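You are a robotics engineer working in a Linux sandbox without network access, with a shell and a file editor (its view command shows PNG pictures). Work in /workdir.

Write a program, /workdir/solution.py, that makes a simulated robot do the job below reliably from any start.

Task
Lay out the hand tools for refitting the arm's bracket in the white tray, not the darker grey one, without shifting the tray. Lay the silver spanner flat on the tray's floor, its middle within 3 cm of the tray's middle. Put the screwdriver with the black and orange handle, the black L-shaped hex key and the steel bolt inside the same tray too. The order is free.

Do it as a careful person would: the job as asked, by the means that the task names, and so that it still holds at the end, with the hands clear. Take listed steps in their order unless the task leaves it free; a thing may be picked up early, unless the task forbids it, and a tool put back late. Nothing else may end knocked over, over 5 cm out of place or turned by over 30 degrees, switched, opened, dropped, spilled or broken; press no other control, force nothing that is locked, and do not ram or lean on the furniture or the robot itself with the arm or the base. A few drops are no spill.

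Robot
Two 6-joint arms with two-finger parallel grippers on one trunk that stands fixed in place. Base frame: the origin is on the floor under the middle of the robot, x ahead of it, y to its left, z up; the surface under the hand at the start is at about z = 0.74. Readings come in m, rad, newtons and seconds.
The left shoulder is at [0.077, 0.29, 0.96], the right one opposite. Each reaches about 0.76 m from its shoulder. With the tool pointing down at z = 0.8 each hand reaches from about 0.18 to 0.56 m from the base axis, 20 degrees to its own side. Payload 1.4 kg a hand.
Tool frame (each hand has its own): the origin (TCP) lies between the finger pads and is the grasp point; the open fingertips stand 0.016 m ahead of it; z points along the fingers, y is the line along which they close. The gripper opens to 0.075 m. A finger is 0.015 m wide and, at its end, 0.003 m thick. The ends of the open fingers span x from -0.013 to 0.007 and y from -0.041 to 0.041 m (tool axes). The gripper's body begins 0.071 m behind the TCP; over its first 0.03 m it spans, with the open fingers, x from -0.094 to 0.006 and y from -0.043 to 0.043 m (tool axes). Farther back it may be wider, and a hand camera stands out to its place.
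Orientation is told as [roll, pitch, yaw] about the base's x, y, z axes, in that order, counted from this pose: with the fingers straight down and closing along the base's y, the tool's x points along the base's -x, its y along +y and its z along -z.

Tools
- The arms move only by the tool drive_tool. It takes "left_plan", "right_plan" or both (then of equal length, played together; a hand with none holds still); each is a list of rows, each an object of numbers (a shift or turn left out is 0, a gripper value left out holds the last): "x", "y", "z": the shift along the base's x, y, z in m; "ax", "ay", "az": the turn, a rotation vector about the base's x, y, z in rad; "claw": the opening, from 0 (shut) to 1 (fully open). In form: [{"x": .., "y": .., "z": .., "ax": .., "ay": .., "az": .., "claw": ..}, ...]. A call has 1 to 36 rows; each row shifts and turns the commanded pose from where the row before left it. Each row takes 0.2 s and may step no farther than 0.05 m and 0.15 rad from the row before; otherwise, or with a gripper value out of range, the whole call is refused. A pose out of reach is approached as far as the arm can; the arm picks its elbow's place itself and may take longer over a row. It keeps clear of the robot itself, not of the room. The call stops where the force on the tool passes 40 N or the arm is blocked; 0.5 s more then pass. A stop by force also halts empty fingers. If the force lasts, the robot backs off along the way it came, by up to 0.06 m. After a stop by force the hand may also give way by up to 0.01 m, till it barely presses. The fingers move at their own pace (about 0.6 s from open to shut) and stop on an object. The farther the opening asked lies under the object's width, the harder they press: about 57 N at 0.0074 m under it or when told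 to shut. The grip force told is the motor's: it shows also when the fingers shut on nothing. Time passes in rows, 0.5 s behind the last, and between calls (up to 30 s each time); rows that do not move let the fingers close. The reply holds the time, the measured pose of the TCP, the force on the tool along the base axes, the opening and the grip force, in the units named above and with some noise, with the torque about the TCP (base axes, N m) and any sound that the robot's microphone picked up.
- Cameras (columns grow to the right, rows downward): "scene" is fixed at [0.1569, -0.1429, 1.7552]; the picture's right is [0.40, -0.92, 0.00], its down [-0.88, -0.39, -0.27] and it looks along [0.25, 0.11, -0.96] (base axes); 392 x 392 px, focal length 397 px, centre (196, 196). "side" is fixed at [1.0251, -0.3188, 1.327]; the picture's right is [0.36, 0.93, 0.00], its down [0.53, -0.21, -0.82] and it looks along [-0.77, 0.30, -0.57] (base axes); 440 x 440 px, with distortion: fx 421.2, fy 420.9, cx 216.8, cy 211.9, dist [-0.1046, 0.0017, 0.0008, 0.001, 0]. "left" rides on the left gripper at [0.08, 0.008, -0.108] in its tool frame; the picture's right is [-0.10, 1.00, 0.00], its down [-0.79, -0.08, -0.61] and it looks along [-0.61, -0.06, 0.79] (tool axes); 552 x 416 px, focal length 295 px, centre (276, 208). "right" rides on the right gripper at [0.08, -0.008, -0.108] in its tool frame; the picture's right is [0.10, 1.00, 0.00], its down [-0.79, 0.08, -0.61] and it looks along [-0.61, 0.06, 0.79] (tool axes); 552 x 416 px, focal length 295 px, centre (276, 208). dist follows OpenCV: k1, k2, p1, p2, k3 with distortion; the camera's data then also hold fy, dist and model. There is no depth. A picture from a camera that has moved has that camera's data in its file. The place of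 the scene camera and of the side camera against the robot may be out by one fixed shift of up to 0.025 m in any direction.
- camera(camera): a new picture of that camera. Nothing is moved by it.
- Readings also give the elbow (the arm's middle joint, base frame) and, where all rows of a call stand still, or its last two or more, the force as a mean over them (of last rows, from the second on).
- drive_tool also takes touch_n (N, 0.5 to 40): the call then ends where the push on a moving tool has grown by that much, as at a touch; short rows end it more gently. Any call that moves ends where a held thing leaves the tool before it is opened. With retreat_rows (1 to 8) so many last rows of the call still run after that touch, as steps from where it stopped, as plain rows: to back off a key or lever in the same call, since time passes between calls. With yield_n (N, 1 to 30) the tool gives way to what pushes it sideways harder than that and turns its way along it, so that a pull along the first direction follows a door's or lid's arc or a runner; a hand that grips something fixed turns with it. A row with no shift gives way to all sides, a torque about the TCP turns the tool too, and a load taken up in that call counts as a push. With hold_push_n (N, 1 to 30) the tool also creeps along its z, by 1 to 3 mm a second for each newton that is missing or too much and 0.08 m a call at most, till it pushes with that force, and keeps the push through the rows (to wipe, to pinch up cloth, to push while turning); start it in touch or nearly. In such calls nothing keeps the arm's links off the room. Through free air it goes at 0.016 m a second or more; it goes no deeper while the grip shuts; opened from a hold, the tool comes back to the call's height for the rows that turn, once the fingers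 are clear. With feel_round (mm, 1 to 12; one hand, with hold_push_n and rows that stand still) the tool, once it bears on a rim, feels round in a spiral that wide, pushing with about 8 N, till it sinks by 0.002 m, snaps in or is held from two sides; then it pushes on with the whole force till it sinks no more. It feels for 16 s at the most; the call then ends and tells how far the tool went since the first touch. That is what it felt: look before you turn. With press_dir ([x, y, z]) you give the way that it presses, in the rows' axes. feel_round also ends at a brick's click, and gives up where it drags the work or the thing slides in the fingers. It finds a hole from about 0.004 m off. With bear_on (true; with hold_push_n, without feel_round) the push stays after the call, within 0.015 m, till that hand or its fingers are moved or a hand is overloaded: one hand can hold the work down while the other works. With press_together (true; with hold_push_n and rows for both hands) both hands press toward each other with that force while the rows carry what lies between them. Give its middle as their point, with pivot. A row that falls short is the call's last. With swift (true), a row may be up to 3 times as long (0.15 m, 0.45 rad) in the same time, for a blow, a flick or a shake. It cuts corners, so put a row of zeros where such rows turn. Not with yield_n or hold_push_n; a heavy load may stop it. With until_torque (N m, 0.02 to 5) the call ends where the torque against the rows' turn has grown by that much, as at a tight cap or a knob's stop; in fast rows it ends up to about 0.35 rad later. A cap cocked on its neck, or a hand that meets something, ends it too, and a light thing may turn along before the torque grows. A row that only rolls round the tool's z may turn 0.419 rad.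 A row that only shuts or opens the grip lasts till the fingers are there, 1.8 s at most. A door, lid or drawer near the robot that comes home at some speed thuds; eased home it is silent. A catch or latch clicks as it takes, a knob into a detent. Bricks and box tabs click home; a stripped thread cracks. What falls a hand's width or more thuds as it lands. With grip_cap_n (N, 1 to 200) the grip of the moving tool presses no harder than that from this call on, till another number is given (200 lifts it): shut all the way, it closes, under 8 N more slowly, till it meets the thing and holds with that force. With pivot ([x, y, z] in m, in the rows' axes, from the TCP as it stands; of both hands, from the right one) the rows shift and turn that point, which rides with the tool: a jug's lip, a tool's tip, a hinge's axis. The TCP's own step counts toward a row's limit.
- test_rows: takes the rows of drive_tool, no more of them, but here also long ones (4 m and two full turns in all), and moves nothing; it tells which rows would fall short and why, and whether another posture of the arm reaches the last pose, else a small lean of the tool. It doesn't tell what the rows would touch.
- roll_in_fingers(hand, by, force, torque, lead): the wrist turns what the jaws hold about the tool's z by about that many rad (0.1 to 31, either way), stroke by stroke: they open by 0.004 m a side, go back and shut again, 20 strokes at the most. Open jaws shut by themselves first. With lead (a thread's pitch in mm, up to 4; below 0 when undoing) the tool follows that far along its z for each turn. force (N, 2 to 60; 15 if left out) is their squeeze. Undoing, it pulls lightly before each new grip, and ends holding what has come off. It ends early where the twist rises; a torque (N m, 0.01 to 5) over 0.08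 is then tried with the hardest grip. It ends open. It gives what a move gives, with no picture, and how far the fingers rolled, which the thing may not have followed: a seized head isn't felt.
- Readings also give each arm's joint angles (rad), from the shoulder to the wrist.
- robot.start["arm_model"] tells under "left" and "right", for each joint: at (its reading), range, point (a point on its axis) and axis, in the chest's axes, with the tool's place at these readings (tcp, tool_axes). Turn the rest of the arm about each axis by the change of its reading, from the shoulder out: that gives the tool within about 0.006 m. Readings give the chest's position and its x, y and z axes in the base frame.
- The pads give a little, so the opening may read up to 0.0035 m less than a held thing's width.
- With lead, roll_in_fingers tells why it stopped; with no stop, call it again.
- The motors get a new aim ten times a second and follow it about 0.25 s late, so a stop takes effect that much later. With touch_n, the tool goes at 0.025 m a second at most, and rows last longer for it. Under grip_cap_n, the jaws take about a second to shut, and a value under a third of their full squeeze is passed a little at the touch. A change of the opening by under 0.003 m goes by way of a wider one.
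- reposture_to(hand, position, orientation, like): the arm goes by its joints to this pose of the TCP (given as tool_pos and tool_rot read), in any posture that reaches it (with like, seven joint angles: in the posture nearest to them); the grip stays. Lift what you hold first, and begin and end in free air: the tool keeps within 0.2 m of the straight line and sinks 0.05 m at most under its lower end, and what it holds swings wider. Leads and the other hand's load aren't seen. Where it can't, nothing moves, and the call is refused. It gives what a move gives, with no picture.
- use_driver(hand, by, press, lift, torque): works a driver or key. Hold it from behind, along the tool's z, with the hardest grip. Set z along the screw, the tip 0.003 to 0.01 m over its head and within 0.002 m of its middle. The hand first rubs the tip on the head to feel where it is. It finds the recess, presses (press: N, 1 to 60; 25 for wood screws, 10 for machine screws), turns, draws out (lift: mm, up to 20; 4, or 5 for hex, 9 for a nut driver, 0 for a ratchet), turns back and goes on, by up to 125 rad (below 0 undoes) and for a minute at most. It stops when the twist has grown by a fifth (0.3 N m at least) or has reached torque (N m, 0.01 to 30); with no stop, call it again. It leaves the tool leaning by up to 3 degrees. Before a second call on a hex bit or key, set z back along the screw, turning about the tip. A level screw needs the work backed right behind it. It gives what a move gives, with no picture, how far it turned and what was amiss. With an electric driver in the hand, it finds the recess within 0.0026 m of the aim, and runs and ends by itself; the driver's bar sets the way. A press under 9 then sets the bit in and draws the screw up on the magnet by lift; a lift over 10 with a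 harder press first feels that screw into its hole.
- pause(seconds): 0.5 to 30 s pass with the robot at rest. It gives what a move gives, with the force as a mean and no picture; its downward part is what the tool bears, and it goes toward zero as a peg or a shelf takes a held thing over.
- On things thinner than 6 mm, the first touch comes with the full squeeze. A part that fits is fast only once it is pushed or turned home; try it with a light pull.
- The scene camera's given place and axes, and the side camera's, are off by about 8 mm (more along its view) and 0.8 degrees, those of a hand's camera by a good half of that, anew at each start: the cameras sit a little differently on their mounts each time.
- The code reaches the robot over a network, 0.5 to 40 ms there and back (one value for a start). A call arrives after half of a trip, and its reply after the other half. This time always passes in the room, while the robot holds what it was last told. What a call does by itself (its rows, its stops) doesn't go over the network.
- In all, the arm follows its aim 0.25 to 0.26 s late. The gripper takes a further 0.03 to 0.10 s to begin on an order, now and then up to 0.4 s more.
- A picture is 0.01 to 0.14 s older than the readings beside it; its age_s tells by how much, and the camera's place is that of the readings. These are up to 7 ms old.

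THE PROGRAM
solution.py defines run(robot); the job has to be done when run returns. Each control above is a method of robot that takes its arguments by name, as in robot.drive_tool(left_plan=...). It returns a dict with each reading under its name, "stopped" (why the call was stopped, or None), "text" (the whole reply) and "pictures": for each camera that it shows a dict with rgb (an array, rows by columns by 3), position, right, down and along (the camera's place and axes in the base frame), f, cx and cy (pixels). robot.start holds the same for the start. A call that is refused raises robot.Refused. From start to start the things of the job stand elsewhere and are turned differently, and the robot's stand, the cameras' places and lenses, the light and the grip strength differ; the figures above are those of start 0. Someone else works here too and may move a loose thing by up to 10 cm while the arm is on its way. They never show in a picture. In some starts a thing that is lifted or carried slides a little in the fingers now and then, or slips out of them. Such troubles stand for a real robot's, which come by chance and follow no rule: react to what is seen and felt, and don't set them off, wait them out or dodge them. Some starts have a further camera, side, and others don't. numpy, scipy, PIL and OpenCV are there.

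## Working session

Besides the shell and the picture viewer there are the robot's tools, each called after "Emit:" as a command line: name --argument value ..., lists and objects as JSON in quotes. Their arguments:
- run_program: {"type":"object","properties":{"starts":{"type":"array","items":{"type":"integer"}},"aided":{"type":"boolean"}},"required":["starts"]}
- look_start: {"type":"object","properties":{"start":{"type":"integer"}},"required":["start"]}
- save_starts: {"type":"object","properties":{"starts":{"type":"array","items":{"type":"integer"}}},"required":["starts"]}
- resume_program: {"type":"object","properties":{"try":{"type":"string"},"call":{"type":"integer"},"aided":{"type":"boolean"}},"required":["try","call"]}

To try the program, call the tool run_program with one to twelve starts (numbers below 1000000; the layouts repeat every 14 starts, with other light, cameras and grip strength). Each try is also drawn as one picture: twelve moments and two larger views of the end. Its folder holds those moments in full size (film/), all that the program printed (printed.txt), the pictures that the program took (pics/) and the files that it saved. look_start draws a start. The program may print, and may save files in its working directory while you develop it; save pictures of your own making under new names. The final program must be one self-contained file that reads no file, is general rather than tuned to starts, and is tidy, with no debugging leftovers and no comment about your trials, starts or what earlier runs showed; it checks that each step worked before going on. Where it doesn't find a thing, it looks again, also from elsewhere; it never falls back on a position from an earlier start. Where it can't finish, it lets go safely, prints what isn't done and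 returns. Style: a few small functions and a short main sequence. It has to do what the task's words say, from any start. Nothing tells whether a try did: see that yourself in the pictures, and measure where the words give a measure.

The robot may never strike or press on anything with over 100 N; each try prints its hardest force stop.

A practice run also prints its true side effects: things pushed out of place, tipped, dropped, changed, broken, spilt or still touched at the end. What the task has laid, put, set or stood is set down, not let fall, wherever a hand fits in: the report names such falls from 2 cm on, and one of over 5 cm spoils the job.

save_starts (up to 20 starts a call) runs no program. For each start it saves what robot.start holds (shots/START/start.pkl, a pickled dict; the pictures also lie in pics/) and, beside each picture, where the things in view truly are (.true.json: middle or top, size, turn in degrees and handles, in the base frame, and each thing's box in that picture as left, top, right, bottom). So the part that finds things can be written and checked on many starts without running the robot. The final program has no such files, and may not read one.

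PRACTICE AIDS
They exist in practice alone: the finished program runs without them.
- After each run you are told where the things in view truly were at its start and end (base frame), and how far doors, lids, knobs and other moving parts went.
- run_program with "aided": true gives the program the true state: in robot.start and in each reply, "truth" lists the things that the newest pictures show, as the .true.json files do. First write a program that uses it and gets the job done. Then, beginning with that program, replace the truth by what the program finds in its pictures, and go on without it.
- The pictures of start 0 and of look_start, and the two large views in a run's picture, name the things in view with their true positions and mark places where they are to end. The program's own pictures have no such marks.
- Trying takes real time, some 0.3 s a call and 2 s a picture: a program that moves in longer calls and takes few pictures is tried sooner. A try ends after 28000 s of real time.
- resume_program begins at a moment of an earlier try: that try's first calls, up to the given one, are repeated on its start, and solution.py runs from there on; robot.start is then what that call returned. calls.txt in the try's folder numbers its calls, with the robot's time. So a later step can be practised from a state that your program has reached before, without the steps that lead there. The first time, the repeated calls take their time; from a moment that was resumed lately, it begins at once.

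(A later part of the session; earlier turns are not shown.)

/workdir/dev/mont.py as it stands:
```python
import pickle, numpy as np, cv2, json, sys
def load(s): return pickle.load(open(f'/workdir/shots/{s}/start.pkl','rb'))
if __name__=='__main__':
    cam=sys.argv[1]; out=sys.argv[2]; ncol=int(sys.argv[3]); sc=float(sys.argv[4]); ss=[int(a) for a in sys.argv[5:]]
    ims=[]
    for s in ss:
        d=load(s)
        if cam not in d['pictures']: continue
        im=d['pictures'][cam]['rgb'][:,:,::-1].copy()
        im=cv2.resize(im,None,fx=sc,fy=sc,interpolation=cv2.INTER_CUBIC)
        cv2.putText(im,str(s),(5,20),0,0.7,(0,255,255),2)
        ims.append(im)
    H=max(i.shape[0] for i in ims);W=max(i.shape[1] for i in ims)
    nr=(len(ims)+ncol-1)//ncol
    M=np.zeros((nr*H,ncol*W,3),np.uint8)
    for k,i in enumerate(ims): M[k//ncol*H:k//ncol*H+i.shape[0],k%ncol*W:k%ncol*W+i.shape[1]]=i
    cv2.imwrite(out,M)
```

View /workdir/dev/m1.png

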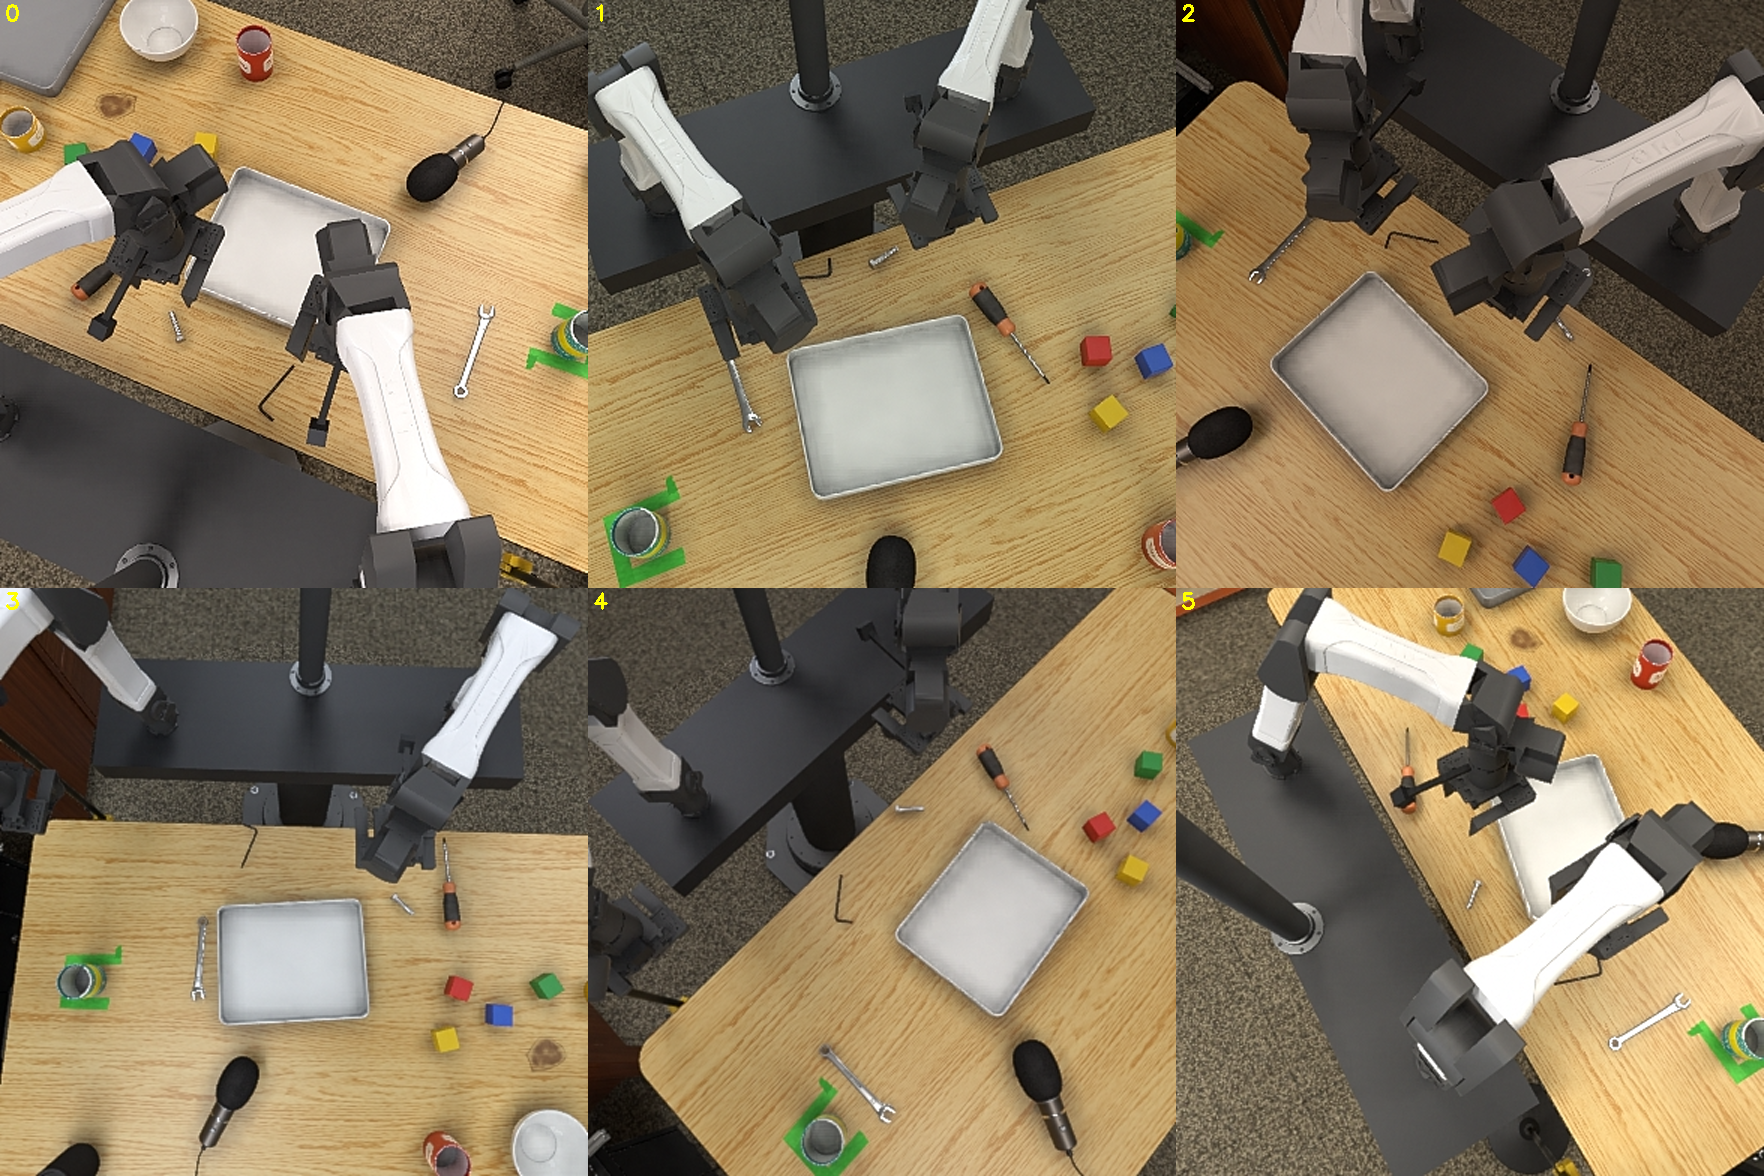

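View /workdir/dev/m2.png

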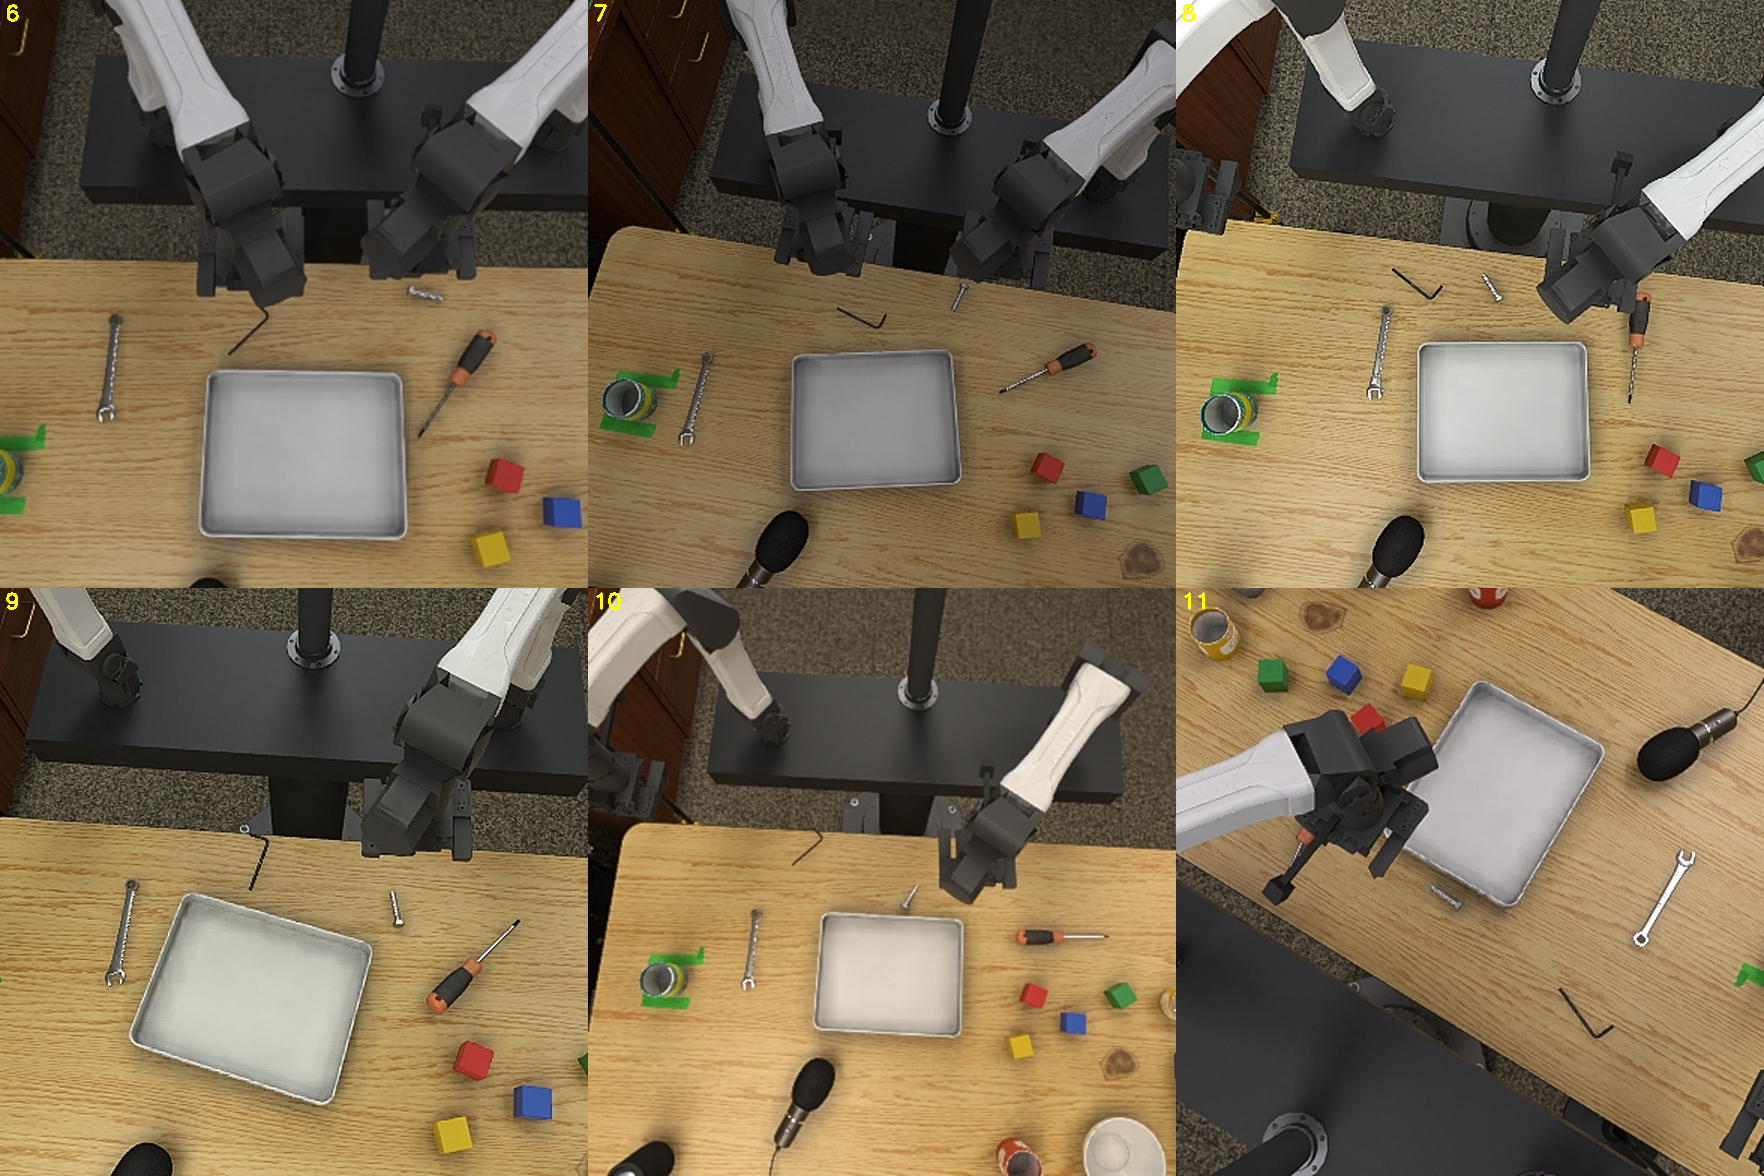

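View /workdir/dev/m3.png

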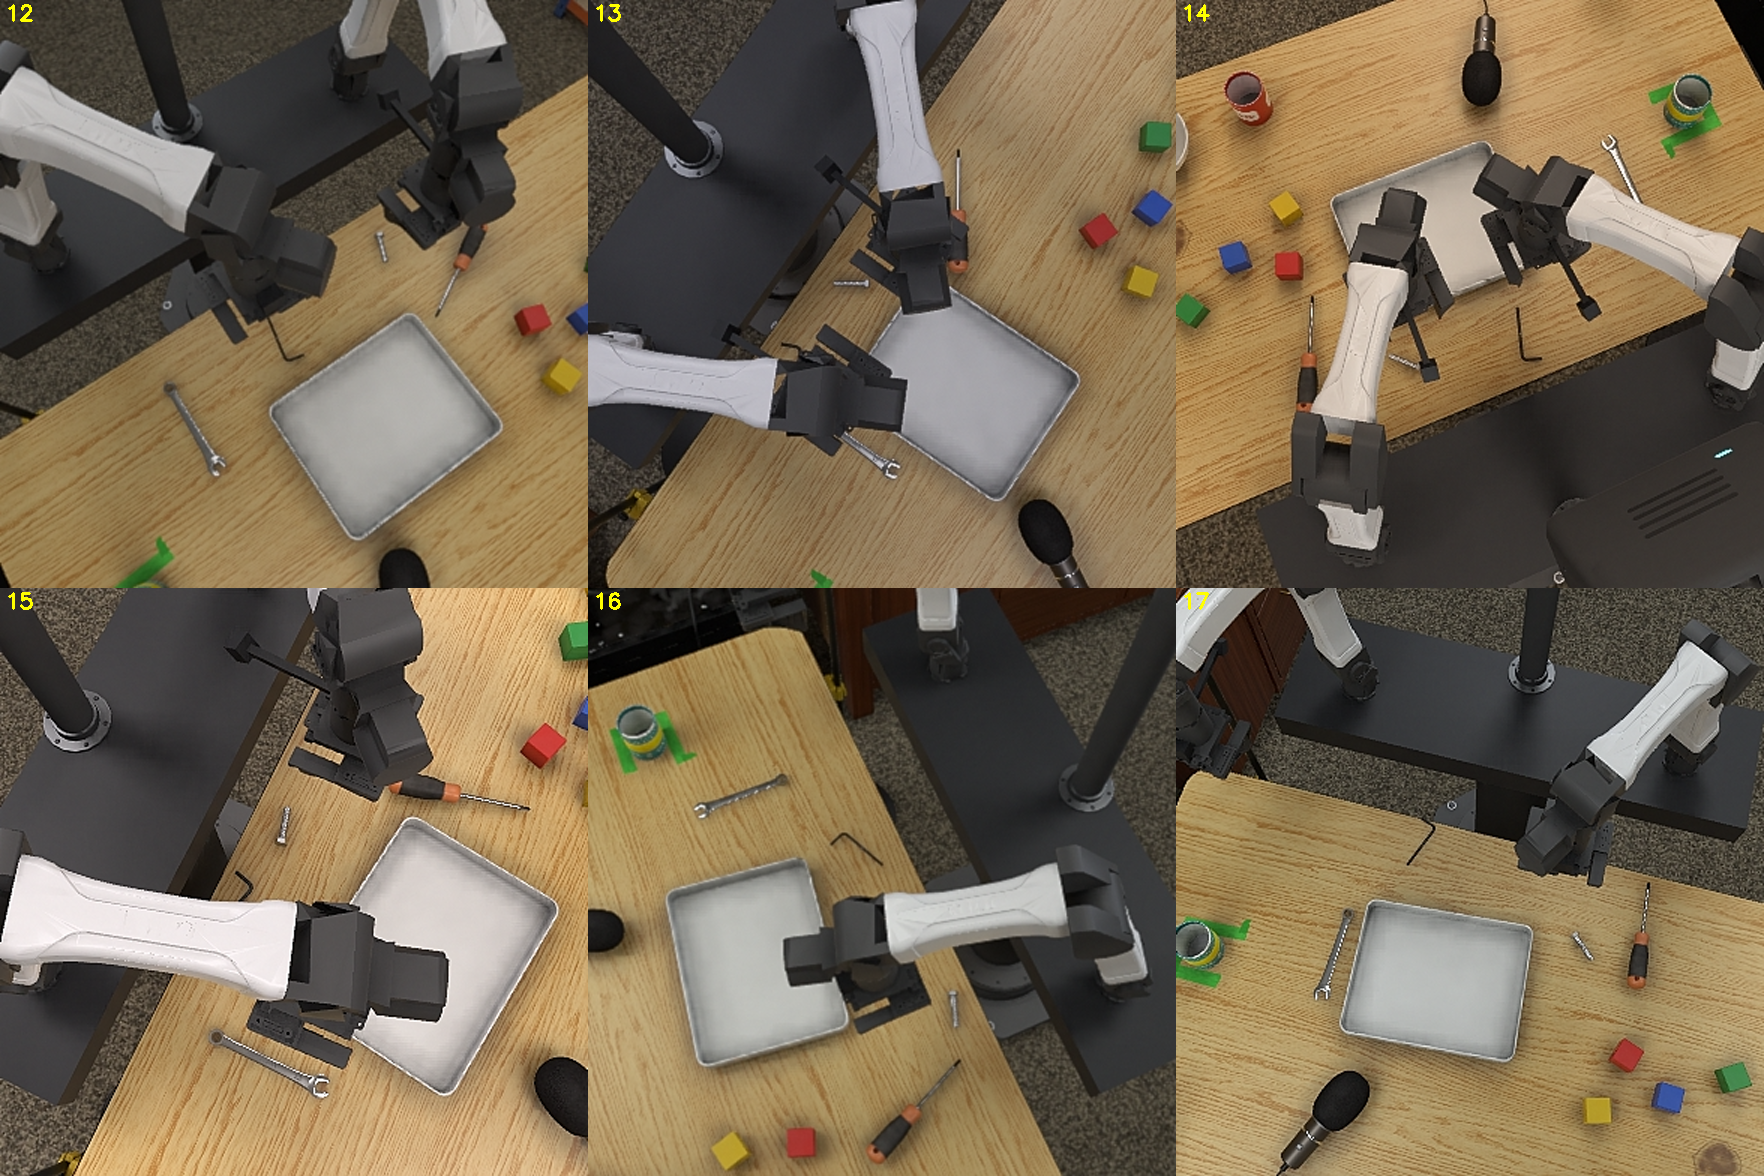

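```bash
cd /workdir; python3 dev/mont.py left dev/m1.png 3 1 0 1 2 3 4 5 6 7 8;python3 dev/mont.py right dev/m2.png 3 1 0 1 2 3 4 5 6 7 8; python3 dev/mont.py side dev/m3.png 4 1 0 1 2 3 4 5 6 7 8 9 10 11 12 13
python3 - <<'E'
import json,glob,pickle
for s in range(20):
    d=pickle.load(open(f'/workdir/shots/{s}/start.pkl','rb'))
    th={}
    for f in glob.glob(f'/workdir/shots/{s}/pics/*.true.json'):
        for t in json.load(open(f))['things']:
            if 'centre' in t: th[t['name']]=t
    print('==',s,d['left_tool_pos'],d['left_tool_rot'],d['right_tool_pos'],d['right_tool_rot'],d['chest position'],{c:(p['f'],p['position'].round(2).tolist()) for c,p in d['pictures'].items() if c in('scene','side')}, d['pictures']['left']['f'],d['pictures']['left']['rgb'].shape)
    for n,t in sorted(th.items()):
        if 'block' in n and 'red' not in n: continue
        print('   ',n,t['centre'],t.get('size') if s==0 or n not in('bolt','spanner','hex key','white tray','cross screwdriver') else '',t.get('yaw'),t.get('tilt'),t.get('foot_top_z'))
E
```

```text
== 0 [0.3086, 0.1236, 0.9667] [-0.008, 0.002, -0.005] [0.3019, -0.1355, 0.9661] [-0.002, 0.014, 0.004] [-0.0001, 0.0, 0.9601] {'scene': (397.3, [0.16, -0.14, 1.76]), 'side': (421.2, [1.03, -0.32, 1.33])} 294.8 (416, 552, 3)
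    bolt [0.303, 0.147, 0.749] [0.058, 0.02, 0.017] 44.0 0 [0.74, 0.757]
    cross screwdriver [0.377, 0.291, 0.755] [0.204, 0.034, 0.031] -22.0 0 [0.74, 0.771]
    hex key [0.268, -0.066, 0.742] [0.095, 0.036, 0.005] 162.0 0 [0.74, 0.745]
    red wooden block [0.53, 0.27, 0.76] [0.04, 0.04, 0.04] -110.0 0 [0.74, 0.78]
    spanner [0.459, -0.34, 0.744] [0.174, 0.03, 0.009] 0.0 1 [0.738, 0.749]
    white tray [0.495, 0.017, 0.757] [0.3, 0.24, 0.035] 90.0 0 [0.74, 0.775]
== 1 [0.2655, 0.0668, 0.9671] [0.0, -0.007, -0.002] [0.3295, -0.2165, 0.9926] [0.007, -0.003, -0.002] [0.0001, 0.0001, 0.9599] {'scene': (523.9, [0.74, -0.21, 1.99]), 'side': (541.8, [1.27, -0.62, 2.02])} 294.8 (416, 552, 3)
    bolt [0.242, 0.013, 0.749]  104.0 0 [0.74, 0.757]
    cross screwdriver [0.45, 0.157, 0.755]  13.0 0 [0.74, 0.771]
    foam windscreen [0.72, -0.167, 0.777] [0.071, 0.071, 0.094] -26.0 82 [0.735, 0.819]
    hex key [0.212, -0.123, 0.742]  73.0 0 [0.74, 0.745]
    red wooden block [0.53, 0.27, 0.76] [0.04, 0.04, 0.04] -110.0 0 [0.74, 0.78]
    small cup [0.539, -0.488, 0.78] [0.066, 0.066, 0.081] -110.0 0 [0.74, 0.821]
    spanner [0.359, -0.29, 0.744]  0.0 1 [0.738, 0.749]
    white tray [0.49, -0.072, 0.757]  81.0 0 [0.74, 0.775]
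== 2 [0.3051, 0.1372, 1.0079] [-0.012, -0.009, 0.0] [0.3162, -0.1053, 0.9673] [0.003, -0.004, 0.004] [-0.0, 0.0001, 0.9602] {'scene': (366.7, [0.56, 0.22, 1.72]), 'side': (407.2, [0.73, -0.39, 1.53])} 294.8 (416, 552, 3)
    bolt [0.284, 0.225, 0.749]  71.0 0 [0.74, 0.757]
    cross screwdriver [0.401, 0.341, 0.755]  -156.0 0 [0.74, 0.771]
    hex key [0.323, -0.087, 0.742]  -66.0 0 [0.74, 0.745]
    red wooden block [0.58, 0.32, 0.76] [0.04, 0.04, 0.04] -110.0 0 [0.74, 0.78]
    spanner [0.467, -0.272, 0.744]  0.0 1 [0.738, 0.749]
    white tray [0.546, 0.026, 0.757]  82.0 0 [0.74, 0.775]
== 3 [0.3023, 0.1374, 0.9669] [-0.009, 0.002, -0.005] [0.2701, -0.4508, 1.0205] [-0.012, -0.001, 0.0] [0.0, -0.0002, 0.96] {'scene': (321.2, [0.57, -0.03, 1.78]), 'side': (449.6, [0.85, -0.47, 1.54])} 294.8 (416, 552, 3)
    bolt [0.41, 0.211, 0.749]  47.0 0 [0.74, 0.757]
    cross screwdriver [0.359, 0.309, 0.755]  -177.0 0 [0.74, 0.771]
    hex key [0.289, -0.135, 0.742]  160.0 0 [0.74, 0.745]
    red wooden block [0.58, 0.32, 0.76] [0.04, 0.04, 0.04] -110.0 0 [0.74, 0.78]
    small cup [0.589, -0.438, 0.78] [0.066, 0.066, 0.081] -110.0 0 [0.74, 0.821]
    spanner [0.535, -0.213, 0.744]  0.0 1 [0.738, 0.749]
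    white tray [0.535, -0.021, 0.757]  -85.0 0 [0.74, 0.775]
    yellow pole clamp [0.21, -0.5, 0.618] None None None None
== 4 [0.2712, 0.0366, 0.9673] [0.0, -0.009, -0.002] [0.2246, -0.5065, 0.9659] [-0.009, 0.003, -0.002] [-0.0001, 0.0, 0.9599] {'scene': (358.2, [0.63, -0.37, 1.75]), 'side': (471.5, [1.08, 0.44, 1.78])} 294.8 (416, 552, 3)
    bolt [0.329, -0.001, 0.749]  46.0 0 [0.74, 0.757]
    clamp thumb screw [0.25, -0.63, 0.617] None None None None
    cross screwdriver [0.439, 0.166, 0.755]  -21.0 0 [0.74, 0.771]
    hex key [0.367, -0.222, 0.742]  -52.0 0 [0.74, 0.745]
    spanner [0.614, -0.445, 0.744]  0.0 1 [0.738, 0.749]
    white tray [0.592, -0.059, 0.757]  -85.0 0 [0.74, 0.775]
    yellow pole clamp [0.259, -0.6, 0.618] None None None None
== 5 [0.2741, 0.0049, 0.968] [-0.003, -0.01, -0.005] [0.3124, -0.2393, 1.024] [0.007, 0.002, 0.0] [0.0, -0.0, 0.9599] {'scene': (356.0, [0.13, -0.31, 1.75]), 'side': (370.5, [0.69, 0.52, 1.49])} 294.8 (416, 552, 3)
    bolt [0.256, -0.068, 0.749]  -141.0 0 [0.74, 0.757]
    cross screwdriver [0.273, 0.235, 0.755]  63.0 0 [0.74, 0.771]
    hex key [0.351, -0.29, 0.742]  -18.0 0 [0.74, 0.745]
    red wooden block [0.53, 0.22, 0.76] [0.04, 0.04, 0.04] -110.0 0 [0.74, 0.78]
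    spanner [0.414, -0.432, 0.744]  0.0 1 [0.738, 0.749]
    white tray [0.473, -0.056, 0.757]  -103.0 0 [0.74, 0.775]
== 6 [0.2678, 0.0504, 0.967] [-0.013, 0.002, -0.003] [0.2971, -0.1521, 0.9663] [0.007, 0.001, -0.002] [0.0001, 0.0002, 0.9598] {'scene': (399.9, [0.59, -0.11, 1.71]), 'side': (417.4, [0.96, 0.25, 1.35])} 294.8 (416, 552, 3)
    bolt [0.295, 0.118, 0.749]  77.0 0 [0.74, 0.757]
    cross screwdriver [0.443, 0.157, 0.755]  -36.0 0 [0.74, 0.771]
    hex key [0.356, -0.18, 0.742]  136.0 0 [0.74, 0.745]
    red wooden block [0.58, 0.22, 0.76] [0.04, 0.04, 0.04] -110.0 0 [0.74, 0.78]
    spanner [0.423, -0.389, 0.744]  0.0 1 [0.738, 0.749]
    white tray [0.55, -0.08, 0.757]  -90.0 0 [0.74, 0.775]
== 7 [0.2579, 0.0919, 1.0095] [-0.007, -0.009, -0.001] [0.2908, -0.1604, 0.9961] [0.005, 0.005, 0.003] [-0.0, 0.0, 0.9601] {'scene': (365.3, [0.64, -0.03, 1.8]), 'side': (541.8, [1.52, -0.63, 1.96])} 294.8 (416, 552, 3)
    bolt [0.285, 0.076, 0.749]  -18.0 0 [0.74, 0.757]
    cross screwdriver [0.403, 0.259, 0.755]  -56.0 0 [0.74, 0.771]
    hex key [0.346, -0.109, 0.742]  72.0 0 [0.74, 0.745]
    red wooden block [0.58, 0.27, 0.76] [0.04, 0.04, 0.04] -110.0 0 [0.74, 0.78]
    spanner [0.562, -0.384, 0.744]  0.0 1 [0.738, 0.749]
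    white tray [0.545, -0.05, 0.757]  102.0 0 [0.74, 0.775]
== 8 [0.2681, 0.0583, 0.9669] [-0.002, -0.007, 0.0] [0.2394, -0.4883, 0.9902] [-0.012, 0.0, -0.002] [-0.0, -0.0001, 0.9599] {'scene': (365.5, [0.47, -0.09, 1.78]), 'side': (399.6, [1.07, -0.32, 1.39])} 294.8 (416, 552, 3)
    bolt [0.31, -0.063, 0.749]  -143.0 0 [0.74, 0.757]
    clamp thumb screw [0.2, -0.58, 0.617] None None None None
    cross screwdriver [0.388, 0.21, 0.755]  0.0 0 [0.74, 0.771]
    hex key [0.31, -0.203, 0.742]  58.0 0 [0.74, 0.745]
    red wooden block [0.58, 0.27, 0.76] [0.04, 0.04, 0.04] -110.0 0 [0.74, 0.78]
    small cup [0.589, -0.488, 0.78] [0.066, 0.066, 0.081] -110.0 0 [0.74, 0.821]
    spanner [0.453, -0.251, 0.744]  0.0 1 [0.738, 0.749]
    white tray [0.528, -0.019, 0.757]  -83.0 0 [0.74, 0.775]
    yellow pole clamp [0.209, -0.55, 0.618] None None None None
== 9 [0.3024, 0.1424, 0.9666] [0.002, -0.005, -0.004] [0.2643, -0.4626, 0.9653] [-0.011, 0.002, -0.003] [-0.0, 0.0001, 0.96] {'scene': (440.6, [0.72, 0.04, 1.71]), 'side': (490.1, [0.46, -0.69, 1.48])} 294.8 (416, 552, 3)
    bolt [0.357, 0.159, 0.749]  -170.0 0 [0.74, 0.757]
    cross screwdriver [0.434, 0.281, 0.755]  138.0 0 [0.74, 0.771]
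    hex key [0.291, -0.075, 0.742]  167.0 0 [0.74, 0.745]
    red wooden block [0.58, 0.27, 0.76] [0.04, 0.04, 0.04] -110.0 0 [0.74, 0.78]
    small cup [0.589, -0.488, 0.78] [0.066, 0.066, 0.081] -110.0 0 [0.74, 0.821]
    spanner [0.425, -0.259, 0.744]  0.0 1 [0.738, 0.749]
    white tray [0.51, -0.046, 0.757]  -102.0 0 [0.74, 0.775]
    yellow pole clamp [0.209, -0.55, 0.618] None None None None
== 10 [0.3216, 0.0913, 0.9668] [-0.007, -0.002, -0.002] [0.2455, -0.4829, 0.9977] [-0.012, 0.002, -0.004] [-0.0001, 0.0001, 0.9599] {'scene': (326.1, [0.6, -0.05, 1.81]), 'side': (415.2, [0.65, -0.63, 1.56])} 294.8 (416, 552, 3)
    bolt [0.383, 0.008, 0.749]  151.0 0 [0.74, 0.757]
    clamp thumb screw [0.2, -0.58, 0.617] None None None None
    cross screwdriver [0.453, 0.338, 0.755]  94.0 0 [0.74, 0.771]
    hex key [0.279, -0.237, 0.742]  136.0 0 [0.74, 0.745]
    red wooden block [0.58, 0.27, 0.76] [0.04, 0.04, 0.04] -110.0 0 [0.74, 0.78]
    small cup [0.589, -0.488, 0.78] [0.066, 0.066, 0.081] -110.0 0 [0.74, 0.821]
    spanner [0.513, -0.327, 0.744]  0.0 1 [0.738, 0.749]
    white tray [0.55, -0.03, 0.757]  -90.0 0 [0.74, 0.775]
    yellow pole clamp [0.209, -0.55, 0.618] None None None None
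== 11 [0.3119, 0.116, 0.9669] [-0.009, -0.002, -0.002] [0.2501, -0.4784, 0.9643] [-0.012, 0.001, -0.003] [0.0001, 0.0, 0.9599] {'scene': (465.7, [0.25, -0.12, 1.82]), 'side': (415.6, [1.11, -0.27, 1.43])} 294.8 (416, 552, 3)
    bolt [0.353, 0.017, 0.749]  84.0 0 [0.74, 0.757]
    cross screwdriver [0.309, 0.256, 0.755]  -173.0 0 [0.74, 0.771]
    hex key [0.317, -0.255, 0.742]  -114.0 0 [0.74, 0.745]
    red wooden block [0.53, 0.27, 0.76] [0.04, 0.04, 0.04] -110.0 0 [0.74, 0.78]
    small cup [0.539, -0.488, 0.78] [0.066, 0.066, 0.081] -110.0 0 [0.74, 0.821]
    spanner [0.527, -0.275, 0.744]  0.0 1 [0.738, 0.749]
    white tray [0.534, 0.036, 0.757]  0.0 0 [0.74, 0.775]
== 12 [0.3481, 0.185, 0.9664] [0.002, 0.003, 0.0] [0.3189, -0.0884, 0.9663] [-0.004, 0.014, 0.003] [-0.0001, -0.0, 0.9599] {'scene': (361.9, [0.58, -0.2, 1.67]), 'side': (428.9, [1.02, 0.3, 1.36])} 294.8 (416, 552, 3)
    bolt [0.32, 0.196, 0.749]  -25.0 0 [0.74, 0.757]
    cross screwdriver [0.434, 0.283, 0.755]  -63.0 0 [0.74, 0.771]
    hex key [0.357, -0.045, 0.742]  -12.0 0 [0.74, 0.745]
    red wooden block [0.58, 0.32, 0.76] [0.04, 0.04, 0.04] -110.0 0 [0.74, 0.78]
    spanner [0.402, -0.256, 0.744]  0.0 1 [0.738, 0.749]
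    white tray [0.569, 0.005, 0.757]  90.0 0 [0.74, 0.775]
== 13 [0.2676, 0.0469, 0.9674] [-0.009, 0.002, -0.004] [0.2921, -0.1616, 1.0134] [0.005, 0.0, -0.002] [-0.0002, 0.0, 0.96] {'scene': (538.5, [0.35, -0.08, 2.08]), 'side': (410.1, [0.85, 0.49, 1.31])} 294.8 (416, 552, 3)
    bolt [0.253, -0.024, 0.749]  -147.0 0 [0.74, 0.757]
    cross screwdriver [0.326, 0.172, 0.755]  125.0 0 [0.74, 0.771]
    hex key [0.251, -0.203, 0.742]  115.0 0 [0.74, 0.745]
    red wooden block [0.53, 0.27, 0.76] [0.04, 0.04, 0.04] -110.0 0 [0.74, 0.78]
    spanner [0.403, -0.231, 0.744]  0.0 1 [0.738, 0.749]
    white tray [0.491, -0.059, 0.757]  1.0 0 [0.74, 0.775]
== 14 [0.3127, 0.1131, 0.9668] [-0.009, 0.0, -0.005] [0.3175, -0.0974, 0.9666] [-0.008, 0.005, 0.003] [-0.0, 0.0, 0.9598] {'scene': (538.5, [0.08, 0.13, 2.1]), 'side': (385.4, [0.97, -0.04, 1.5])} 294.8 (416, 552, 3)
    bolt [0.303, 0.147, 0.749]  44.0 0 [0.74, 0.757]
    cross screwdriver [0.377, 0.291, 0.755]  -22.0 0 [0.74, 0.771]
    hex key [0.268, -0.066, 0.742]  162.0 0 [0.74, 0.745]
    red wooden block [0.53, 0.27, 0.76] [0.04, 0.04, 0.04] -110.0 0 [0.74, 0.78]
    spanner [0.459, -0.34, 0.744]  0.0 1 [0.738, 0.749]
    white tray [0.495, 0.017, 0.757]  90.0 0 [0.74, 0.775]
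== 15 [0.2677, 0.058, 0.967] [-0.002, -0.009, -0.002] [0.341, -0.1984, 0.9666] [0.007, -0.002, -0.002] [0.0001, -0.0001, 0.96] {'scene': (476.7, [0.41, -0.26, 1.7]), 'side': (434.6, [0.76, 0.23, 1.54])} 294.8 (416, 552, 3)
    bolt [0.242, 0.013, 0.749]  104.0 0 [0.74, 0.757]
    cross screwdriver [0.45, 0.157, 0.755]  13.0 0 [0.74, 0.771]
    foam windscreen [0.72, -0.167, 0.777] [0.071, 0.071, 0.094] -26.0 82 [0.735, 0.819]
    hex key [0.212, -0.123, 0.742]  73.0 0 [0.74, 0.745]
    red wooden block [0.53, 0.27, 0.76] [0.04, 0.04, 0.04] -110.0 0 [0.74, 0.78]
    small cup [0.539, -0.488, 0.78] [0.066, 0.066, 0.081] -110.0 0 [0.74, 0.821]
    spanner [0.359, -0.29, 0.744]  0.0 1 [0.738, 0.749]
    white tray [0.49, -0.072, 0.757]  81.0 0 [0.74, 0.775]
== 16 [0.3499, 0.1826, 0.9649] [-0.009, 0.0, 0.0] [0.2755, -0.4418, 0.9646] [-0.01, 0.003, -0.002] [0.0001, -0.0, 0.9602] {'scene': (538.5, [0.5, 0.43, 2.04]), 'side': (412.4, [0.63, -0.46, 1.62])} 294.8 (416, 552, 3)
    bolt [0.284, 0.225, 0.749]  71.0 0 [0.74, 0.757]
    cross screwdriver [0.401, 0.341, 0.755]  -156.0 0 [0.74, 0.771]
    hex key [0.323, -0.087, 0.742]  -66.0 0 [0.74, 0.745]
    red wooden block [0.58, 0.32, 0.76] [0.04, 0.04, 0.04] -110.0 0 [0.74, 0.78]
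    small cup [0.589, -0.438, 0.78] [0.066, 0.066, 0.081] -110.0 0 [0.74, 0.821]
    spanner [0.467, -0.272, 0.744]  0.0 1 [0.738, 0.749]
    white tray [0.546, 0.026, 0.757]  82.0 0 [0.74, 0.775]
    yellow pole clamp [0.209, -0.5, 0.618] None None None None
== 17 [0.3058, 0.1298, 0.9669] [-0.009, 0.002, -0.005] [0.2728, -0.4546, 0.9651] [-0.009, 0.0, 0.0] [0.0001, -0.0001, 0.96] {'scene': (501.7, [0.78, 0.1, 2.07]), 'side': (541.8, [0.8, -0.93, 1.68])} 294.8 (416, 552, 3)
    bolt [0.41, 0.211, 0.749]  47.0 0 [0.74, 0.757]
    cross screwdriver [0.359, 0.309, 0.755]  -177.0 0 [0.74, 0.771]
    hex key [0.289, -0.135, 0.742]  160.0 0 [0.74, 0.745]
    red wooden block [0.58, 0.32, 0.76] [0.04, 0.04, 0.04] -110.0 0 [0.74, 0.78]
    small cup [0.589, -0.438, 0.78] [0.066, 0.066, 0.081] -110.0 0 [0.74, 0.821]
    spanner [0.535, -0.213, 0.744]  0.0 1 [0.738, 0.749]
    white tray [0.535, -0.021, 0.757]  -85.0 0 [0.74, 0.775]
    yellow pole clamp [0.209, -0.5, 0.618] None None None None
== 18 [0.2715, 0.0361, 0.9672] [0.0, -0.009, -0.004] [0.3412, -0.1971, 0.9662] [0.005, 0.002, -0.002] [0.0002, 0.0001, 0.9598] {'scene': (386.8, [0.74, -0.14, 1.76]), 'side': (520.1, [1.11, -0.78, 1.72])} 294.8 (416, 552, 3)
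    bolt [0.329, -0.001, 0.749]  46.0 0 [0.74, 0.757]
    cross screwdriver [0.439, 0.166, 0.755]  -21.0 0 [0.74, 0.771]
    hex key [0.367, -0.222, 0.742]  -52.0 0 [0.74, 0.745]
    spanner [0.614, -0.445, 0.744]  0.0 1 [0.738, 0.749]
    white tray [0.592, -0.059, 0.757]  -85.0 0 [0.74, 0.775]
== 19 [0.2675, 0.0499, 0.9672] [-0.012, 0.0, -0.005] [0.3187, -0.3226, 1.0188] [0.007, 0.0, 0.009] [-0.0, -0.0002, 0.9601] {'scene': (382.1, [0.59, -0.14, 1.76]), 'side': (541.8, [1.26, -0.47, 2.19])} 294.8 (416, 552, 3)
    bolt [0.256, -0.068, 0.749]  -141.0 0 [0.74, 0.757]
    cross screwdriver [0.273, 0.235, 0.755]  63.0 0 [0.74, 0.771]
    hex key [0.351, -0.29, 0.742]  -18.0 0 [0.74, 0.745]
    red wooden block [0.53, 0.22, 0.76] [0.04, 0.04, 0.04] -110.0 0 [0.74, 0.78]
    small cup [0.539, -0.538, 0.78] [0.066, 0.066, 0.081] -110.0 0 [0.74, 0.821]
    spanner [0.414, -0.432, 0.744]  0.0 1 [0.738, 0.749]
    white tray [0.473, -0.056, 0.757]  -103.0 0 [0.74, 0.775]
```

View /workdir/dev/m1.png

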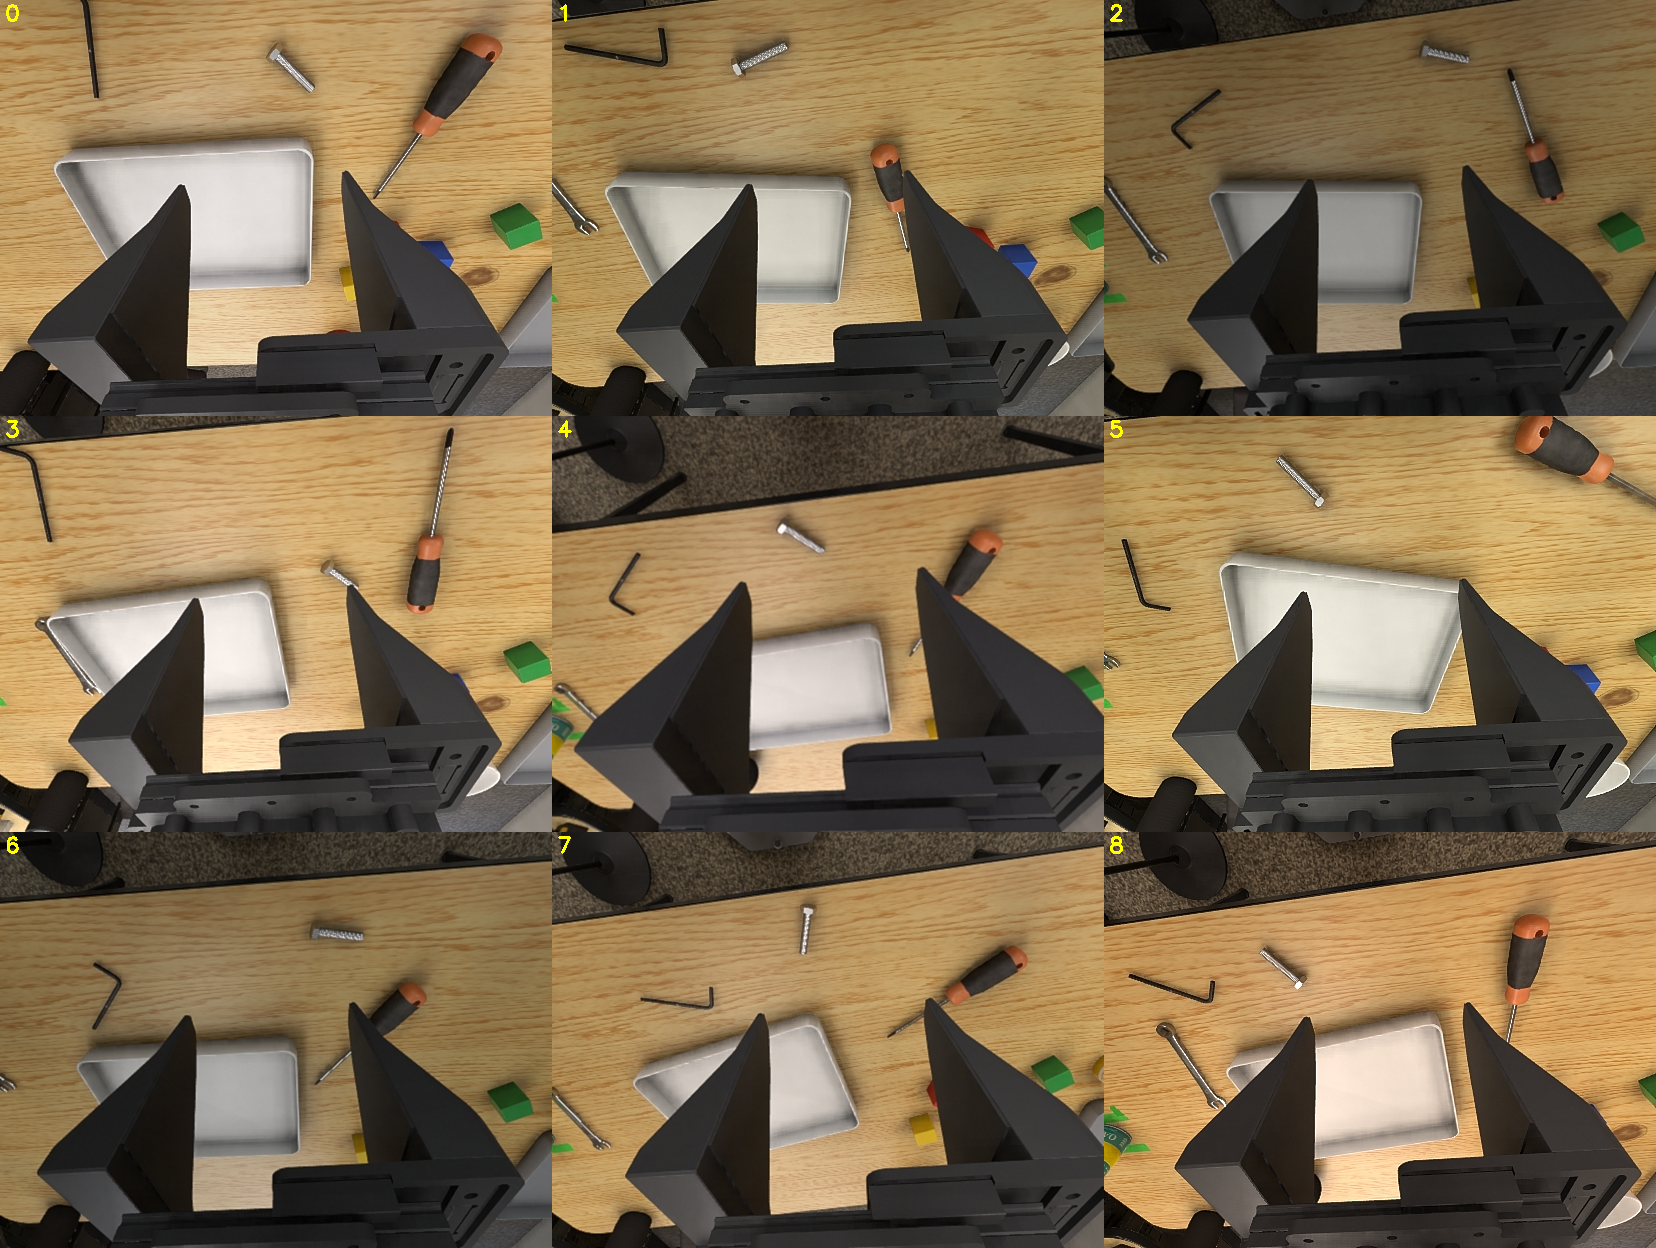

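```bash
cd /workdir; cat > solution.py <<'E'
import numpy as np, pickle, time
def show(tag,r,h='right'):
    print(tag,r['time_s'],r[h+'_tool_pos'],r[h+'_tool_rot'],'F',r[h+'_ft_force'],'op',r[h+'_opening'],r['stopped'],list(r.get('pictures',{}).keys()))
def run(robot):
    log=[]
    r=robot.start; show('start',r)
    print(list(r.keys()))
    def d(tag,rows,**k):
        r=robot.drive_tool(right_plan=rows,**k); show(tag,r); log.append((tag,r)); return r
    r=d('still',[{}]*3); print(r['text'])
    d('still',[{}]*3)
    d('y-0.1',[{'y':-0.025}]*4)
    d('still',[{}]*3)
    d('x+.05',[{'x':0.025}]*2)
    d('z-.1',[{'z':-0.025}]*4)
    d('still',[{}]*3)
    for i in range(4): d('x+2mm',[{'x':0.002}])
    for i in range(6): d('x-2mm',[{'x':-0.002}])
    for i in range(4): d('y+2mm',[{'y':0.002}])
    for i in range(6): d('y-2mm',[{'y':-0.002}])
    d('z-.08',[{'z':-0.02,'claw':0.4}]*4)
    for i in range(16): d('z-3mm',[{'z':-0.003},{},{}])
    r=robot.camera(camera='right'); log.append(('cam',r)); print(r['text'])
    for i in range(8): d('z+3mm',[{'z':0.003},{},{}])
    d('z+.03',[{'z':0.015}]*2)
    for tn in (2,4,8):
        r=d('touch%d'%tn,[{'z':-0.005}]*12,touch_n=tn); print(r['text'][:300])
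        d('still',[{}]*3)
        d('z+.03',[{'z':0.015}]*2)
    r=robot.test_rows(right_plan=[{'x':0.3}]); print(r)
    pickle.dump(log,open('log.pkl','wb'))
E
python3 - <<'E'
import pickle,numpy as np
from scipy.spatial.transform import Rotation as R
for s in range(12):
    d=pickle.load(open(f'/workdir/shots/{s}/start.pkl','rb'))
    for h in('left','right'):
        p=d['pictures'][h]
        T=R.from_euler('xyz',d[h+'_tool_rot']).as_matrix()@np.diag([-1,1,-1])
        print(s,h,(T.T@(p['position']-d[h+'_tool_pos'])).round(4),(T.T@p['along']).round(3),(T.T@p['right']).round(3),p['f'],p['cx'],p['cy'])
E
```

```text
0 left [ 0.0794  0.0085 -0.1082] [-0.611 -0.061  0.789] [-0.098  0.995  0.002] 294.8 276.0 208.0
0 right [ 0.0803 -0.0074 -0.1073] [-0.611  0.058  0.79 ] [0.097 0.995 0.001] 294.8 276.0 208.0
1 left [ 0.0793  0.0079 -0.1076] [-0.61  -0.059  0.79 ] [-0.097  0.995 -0.   ] 294.8 276.0 208.0
1 right [ 0.0798 -0.0079 -0.1072] [-0.609  0.06   0.791] [0.098 0.995 0.001] 294.8 276.0 208.0
2 left [ 0.0803  0.0077 -0.1079] [-0.61  -0.061  0.79 ] [-0.097  0.995  0.001] 294.8 276.0 208.0
2 right [ 0.0798 -0.0088 -0.1072] [-0.61  0.06  0.79] [ 0.097  0.995 -0.001] 294.8 276.0 208.0
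3 left [ 0.0803  0.0081 -0.1079] [-0.609 -0.059  0.791] [-0.099  0.995 -0.002] 294.8 276.0 208.0
3 right [ 0.08   -0.0083 -0.1073] [-0.61  0.06  0.79] [ 0.096  0.995 -0.002] 294.8 276.0 208.0
4 left [ 0.08    0.0075 -0.1078] [-0.609 -0.059  0.791] [-0.097  0.995  0.   ] 294.8 276.0 208.0
4 right [ 0.0807 -0.0082 -0.1064] [-0.609  0.06   0.791] [0.099 0.995 0.   ] 294.8 276.0 208.0
5 left [ 0.0803  0.0073 -0.1075] [-0.61  -0.058  0.79 ] [-0.097  0.995 -0.001] 294.8 276.0 208.0
5 right [ 0.0792 -0.0079 -0.1073] [-0.609  0.061  0.791] [ 0.098  0.995 -0.001] 294.8 276.0 208.0
6 left [ 0.08    0.0086 -0.1081] [-0.61  -0.058  0.79 ] [-0.098  0.995 -0.003] 294.8 276.0 208.0
6 right [ 0.0804 -0.008  -0.1071] [-0.61  0.06  0.79] [ 0.096  0.995 -0.002] 294.8 276.0 208.0
7 left [ 0.0801  0.0073 -0.1081] [-0.61  -0.059  0.79 ] [-0.098  0.995 -0.001] 294.8 276.0 208.0
7 right [ 0.0794 -0.0081 -0.1068] [-0.61   0.062  0.79 ] [ 0.1    0.995 -0.001] 294.8 276.0 208.0
8 left [ 0.0805  0.0074 -0.1079] [-0.61 -0.06  0.79] [-0.098  0.995  0.   ] 294.8 276.0 208.0
8 right [ 0.0794 -0.0079 -0.107 ] [-0.609  0.059  0.791] [0.098 0.995 0.001] 294.8 276.0 208.0
9 left [ 0.0808  0.0079 -0.108 ] [-0.609 -0.059  0.791] [-0.097  0.995  0.   ] 294.8 276.0 208.0
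9 right [ 0.0796 -0.0082 -0.1073] [-0.609  0.06   0.791] [ 0.097  0.995 -0.001] 294.8 276.0 208.0
10 left [ 0.0807  0.008  -0.1081] [-0.609 -0.059  0.791] [-0.098  0.995 -0.001] 294.8 276.0 208.0
10 right [ 0.0798 -0.0085 -0.1072] [-0.61  0.06  0.79] [ 0.097  0.995 -0.   ] 294.8 276.0 208.0
11 left [ 0.0802  0.0078 -0.1082] [-0.608 -0.059  0.792] [-0.096  0.995  0.   ] 294.8 276.0 208.0
11 right [ 0.0795 -0.0079 -0.1072] [-0.608  0.059  0.792] [0.098 0.995 0.   ] 294.8 276.0 208.0
```

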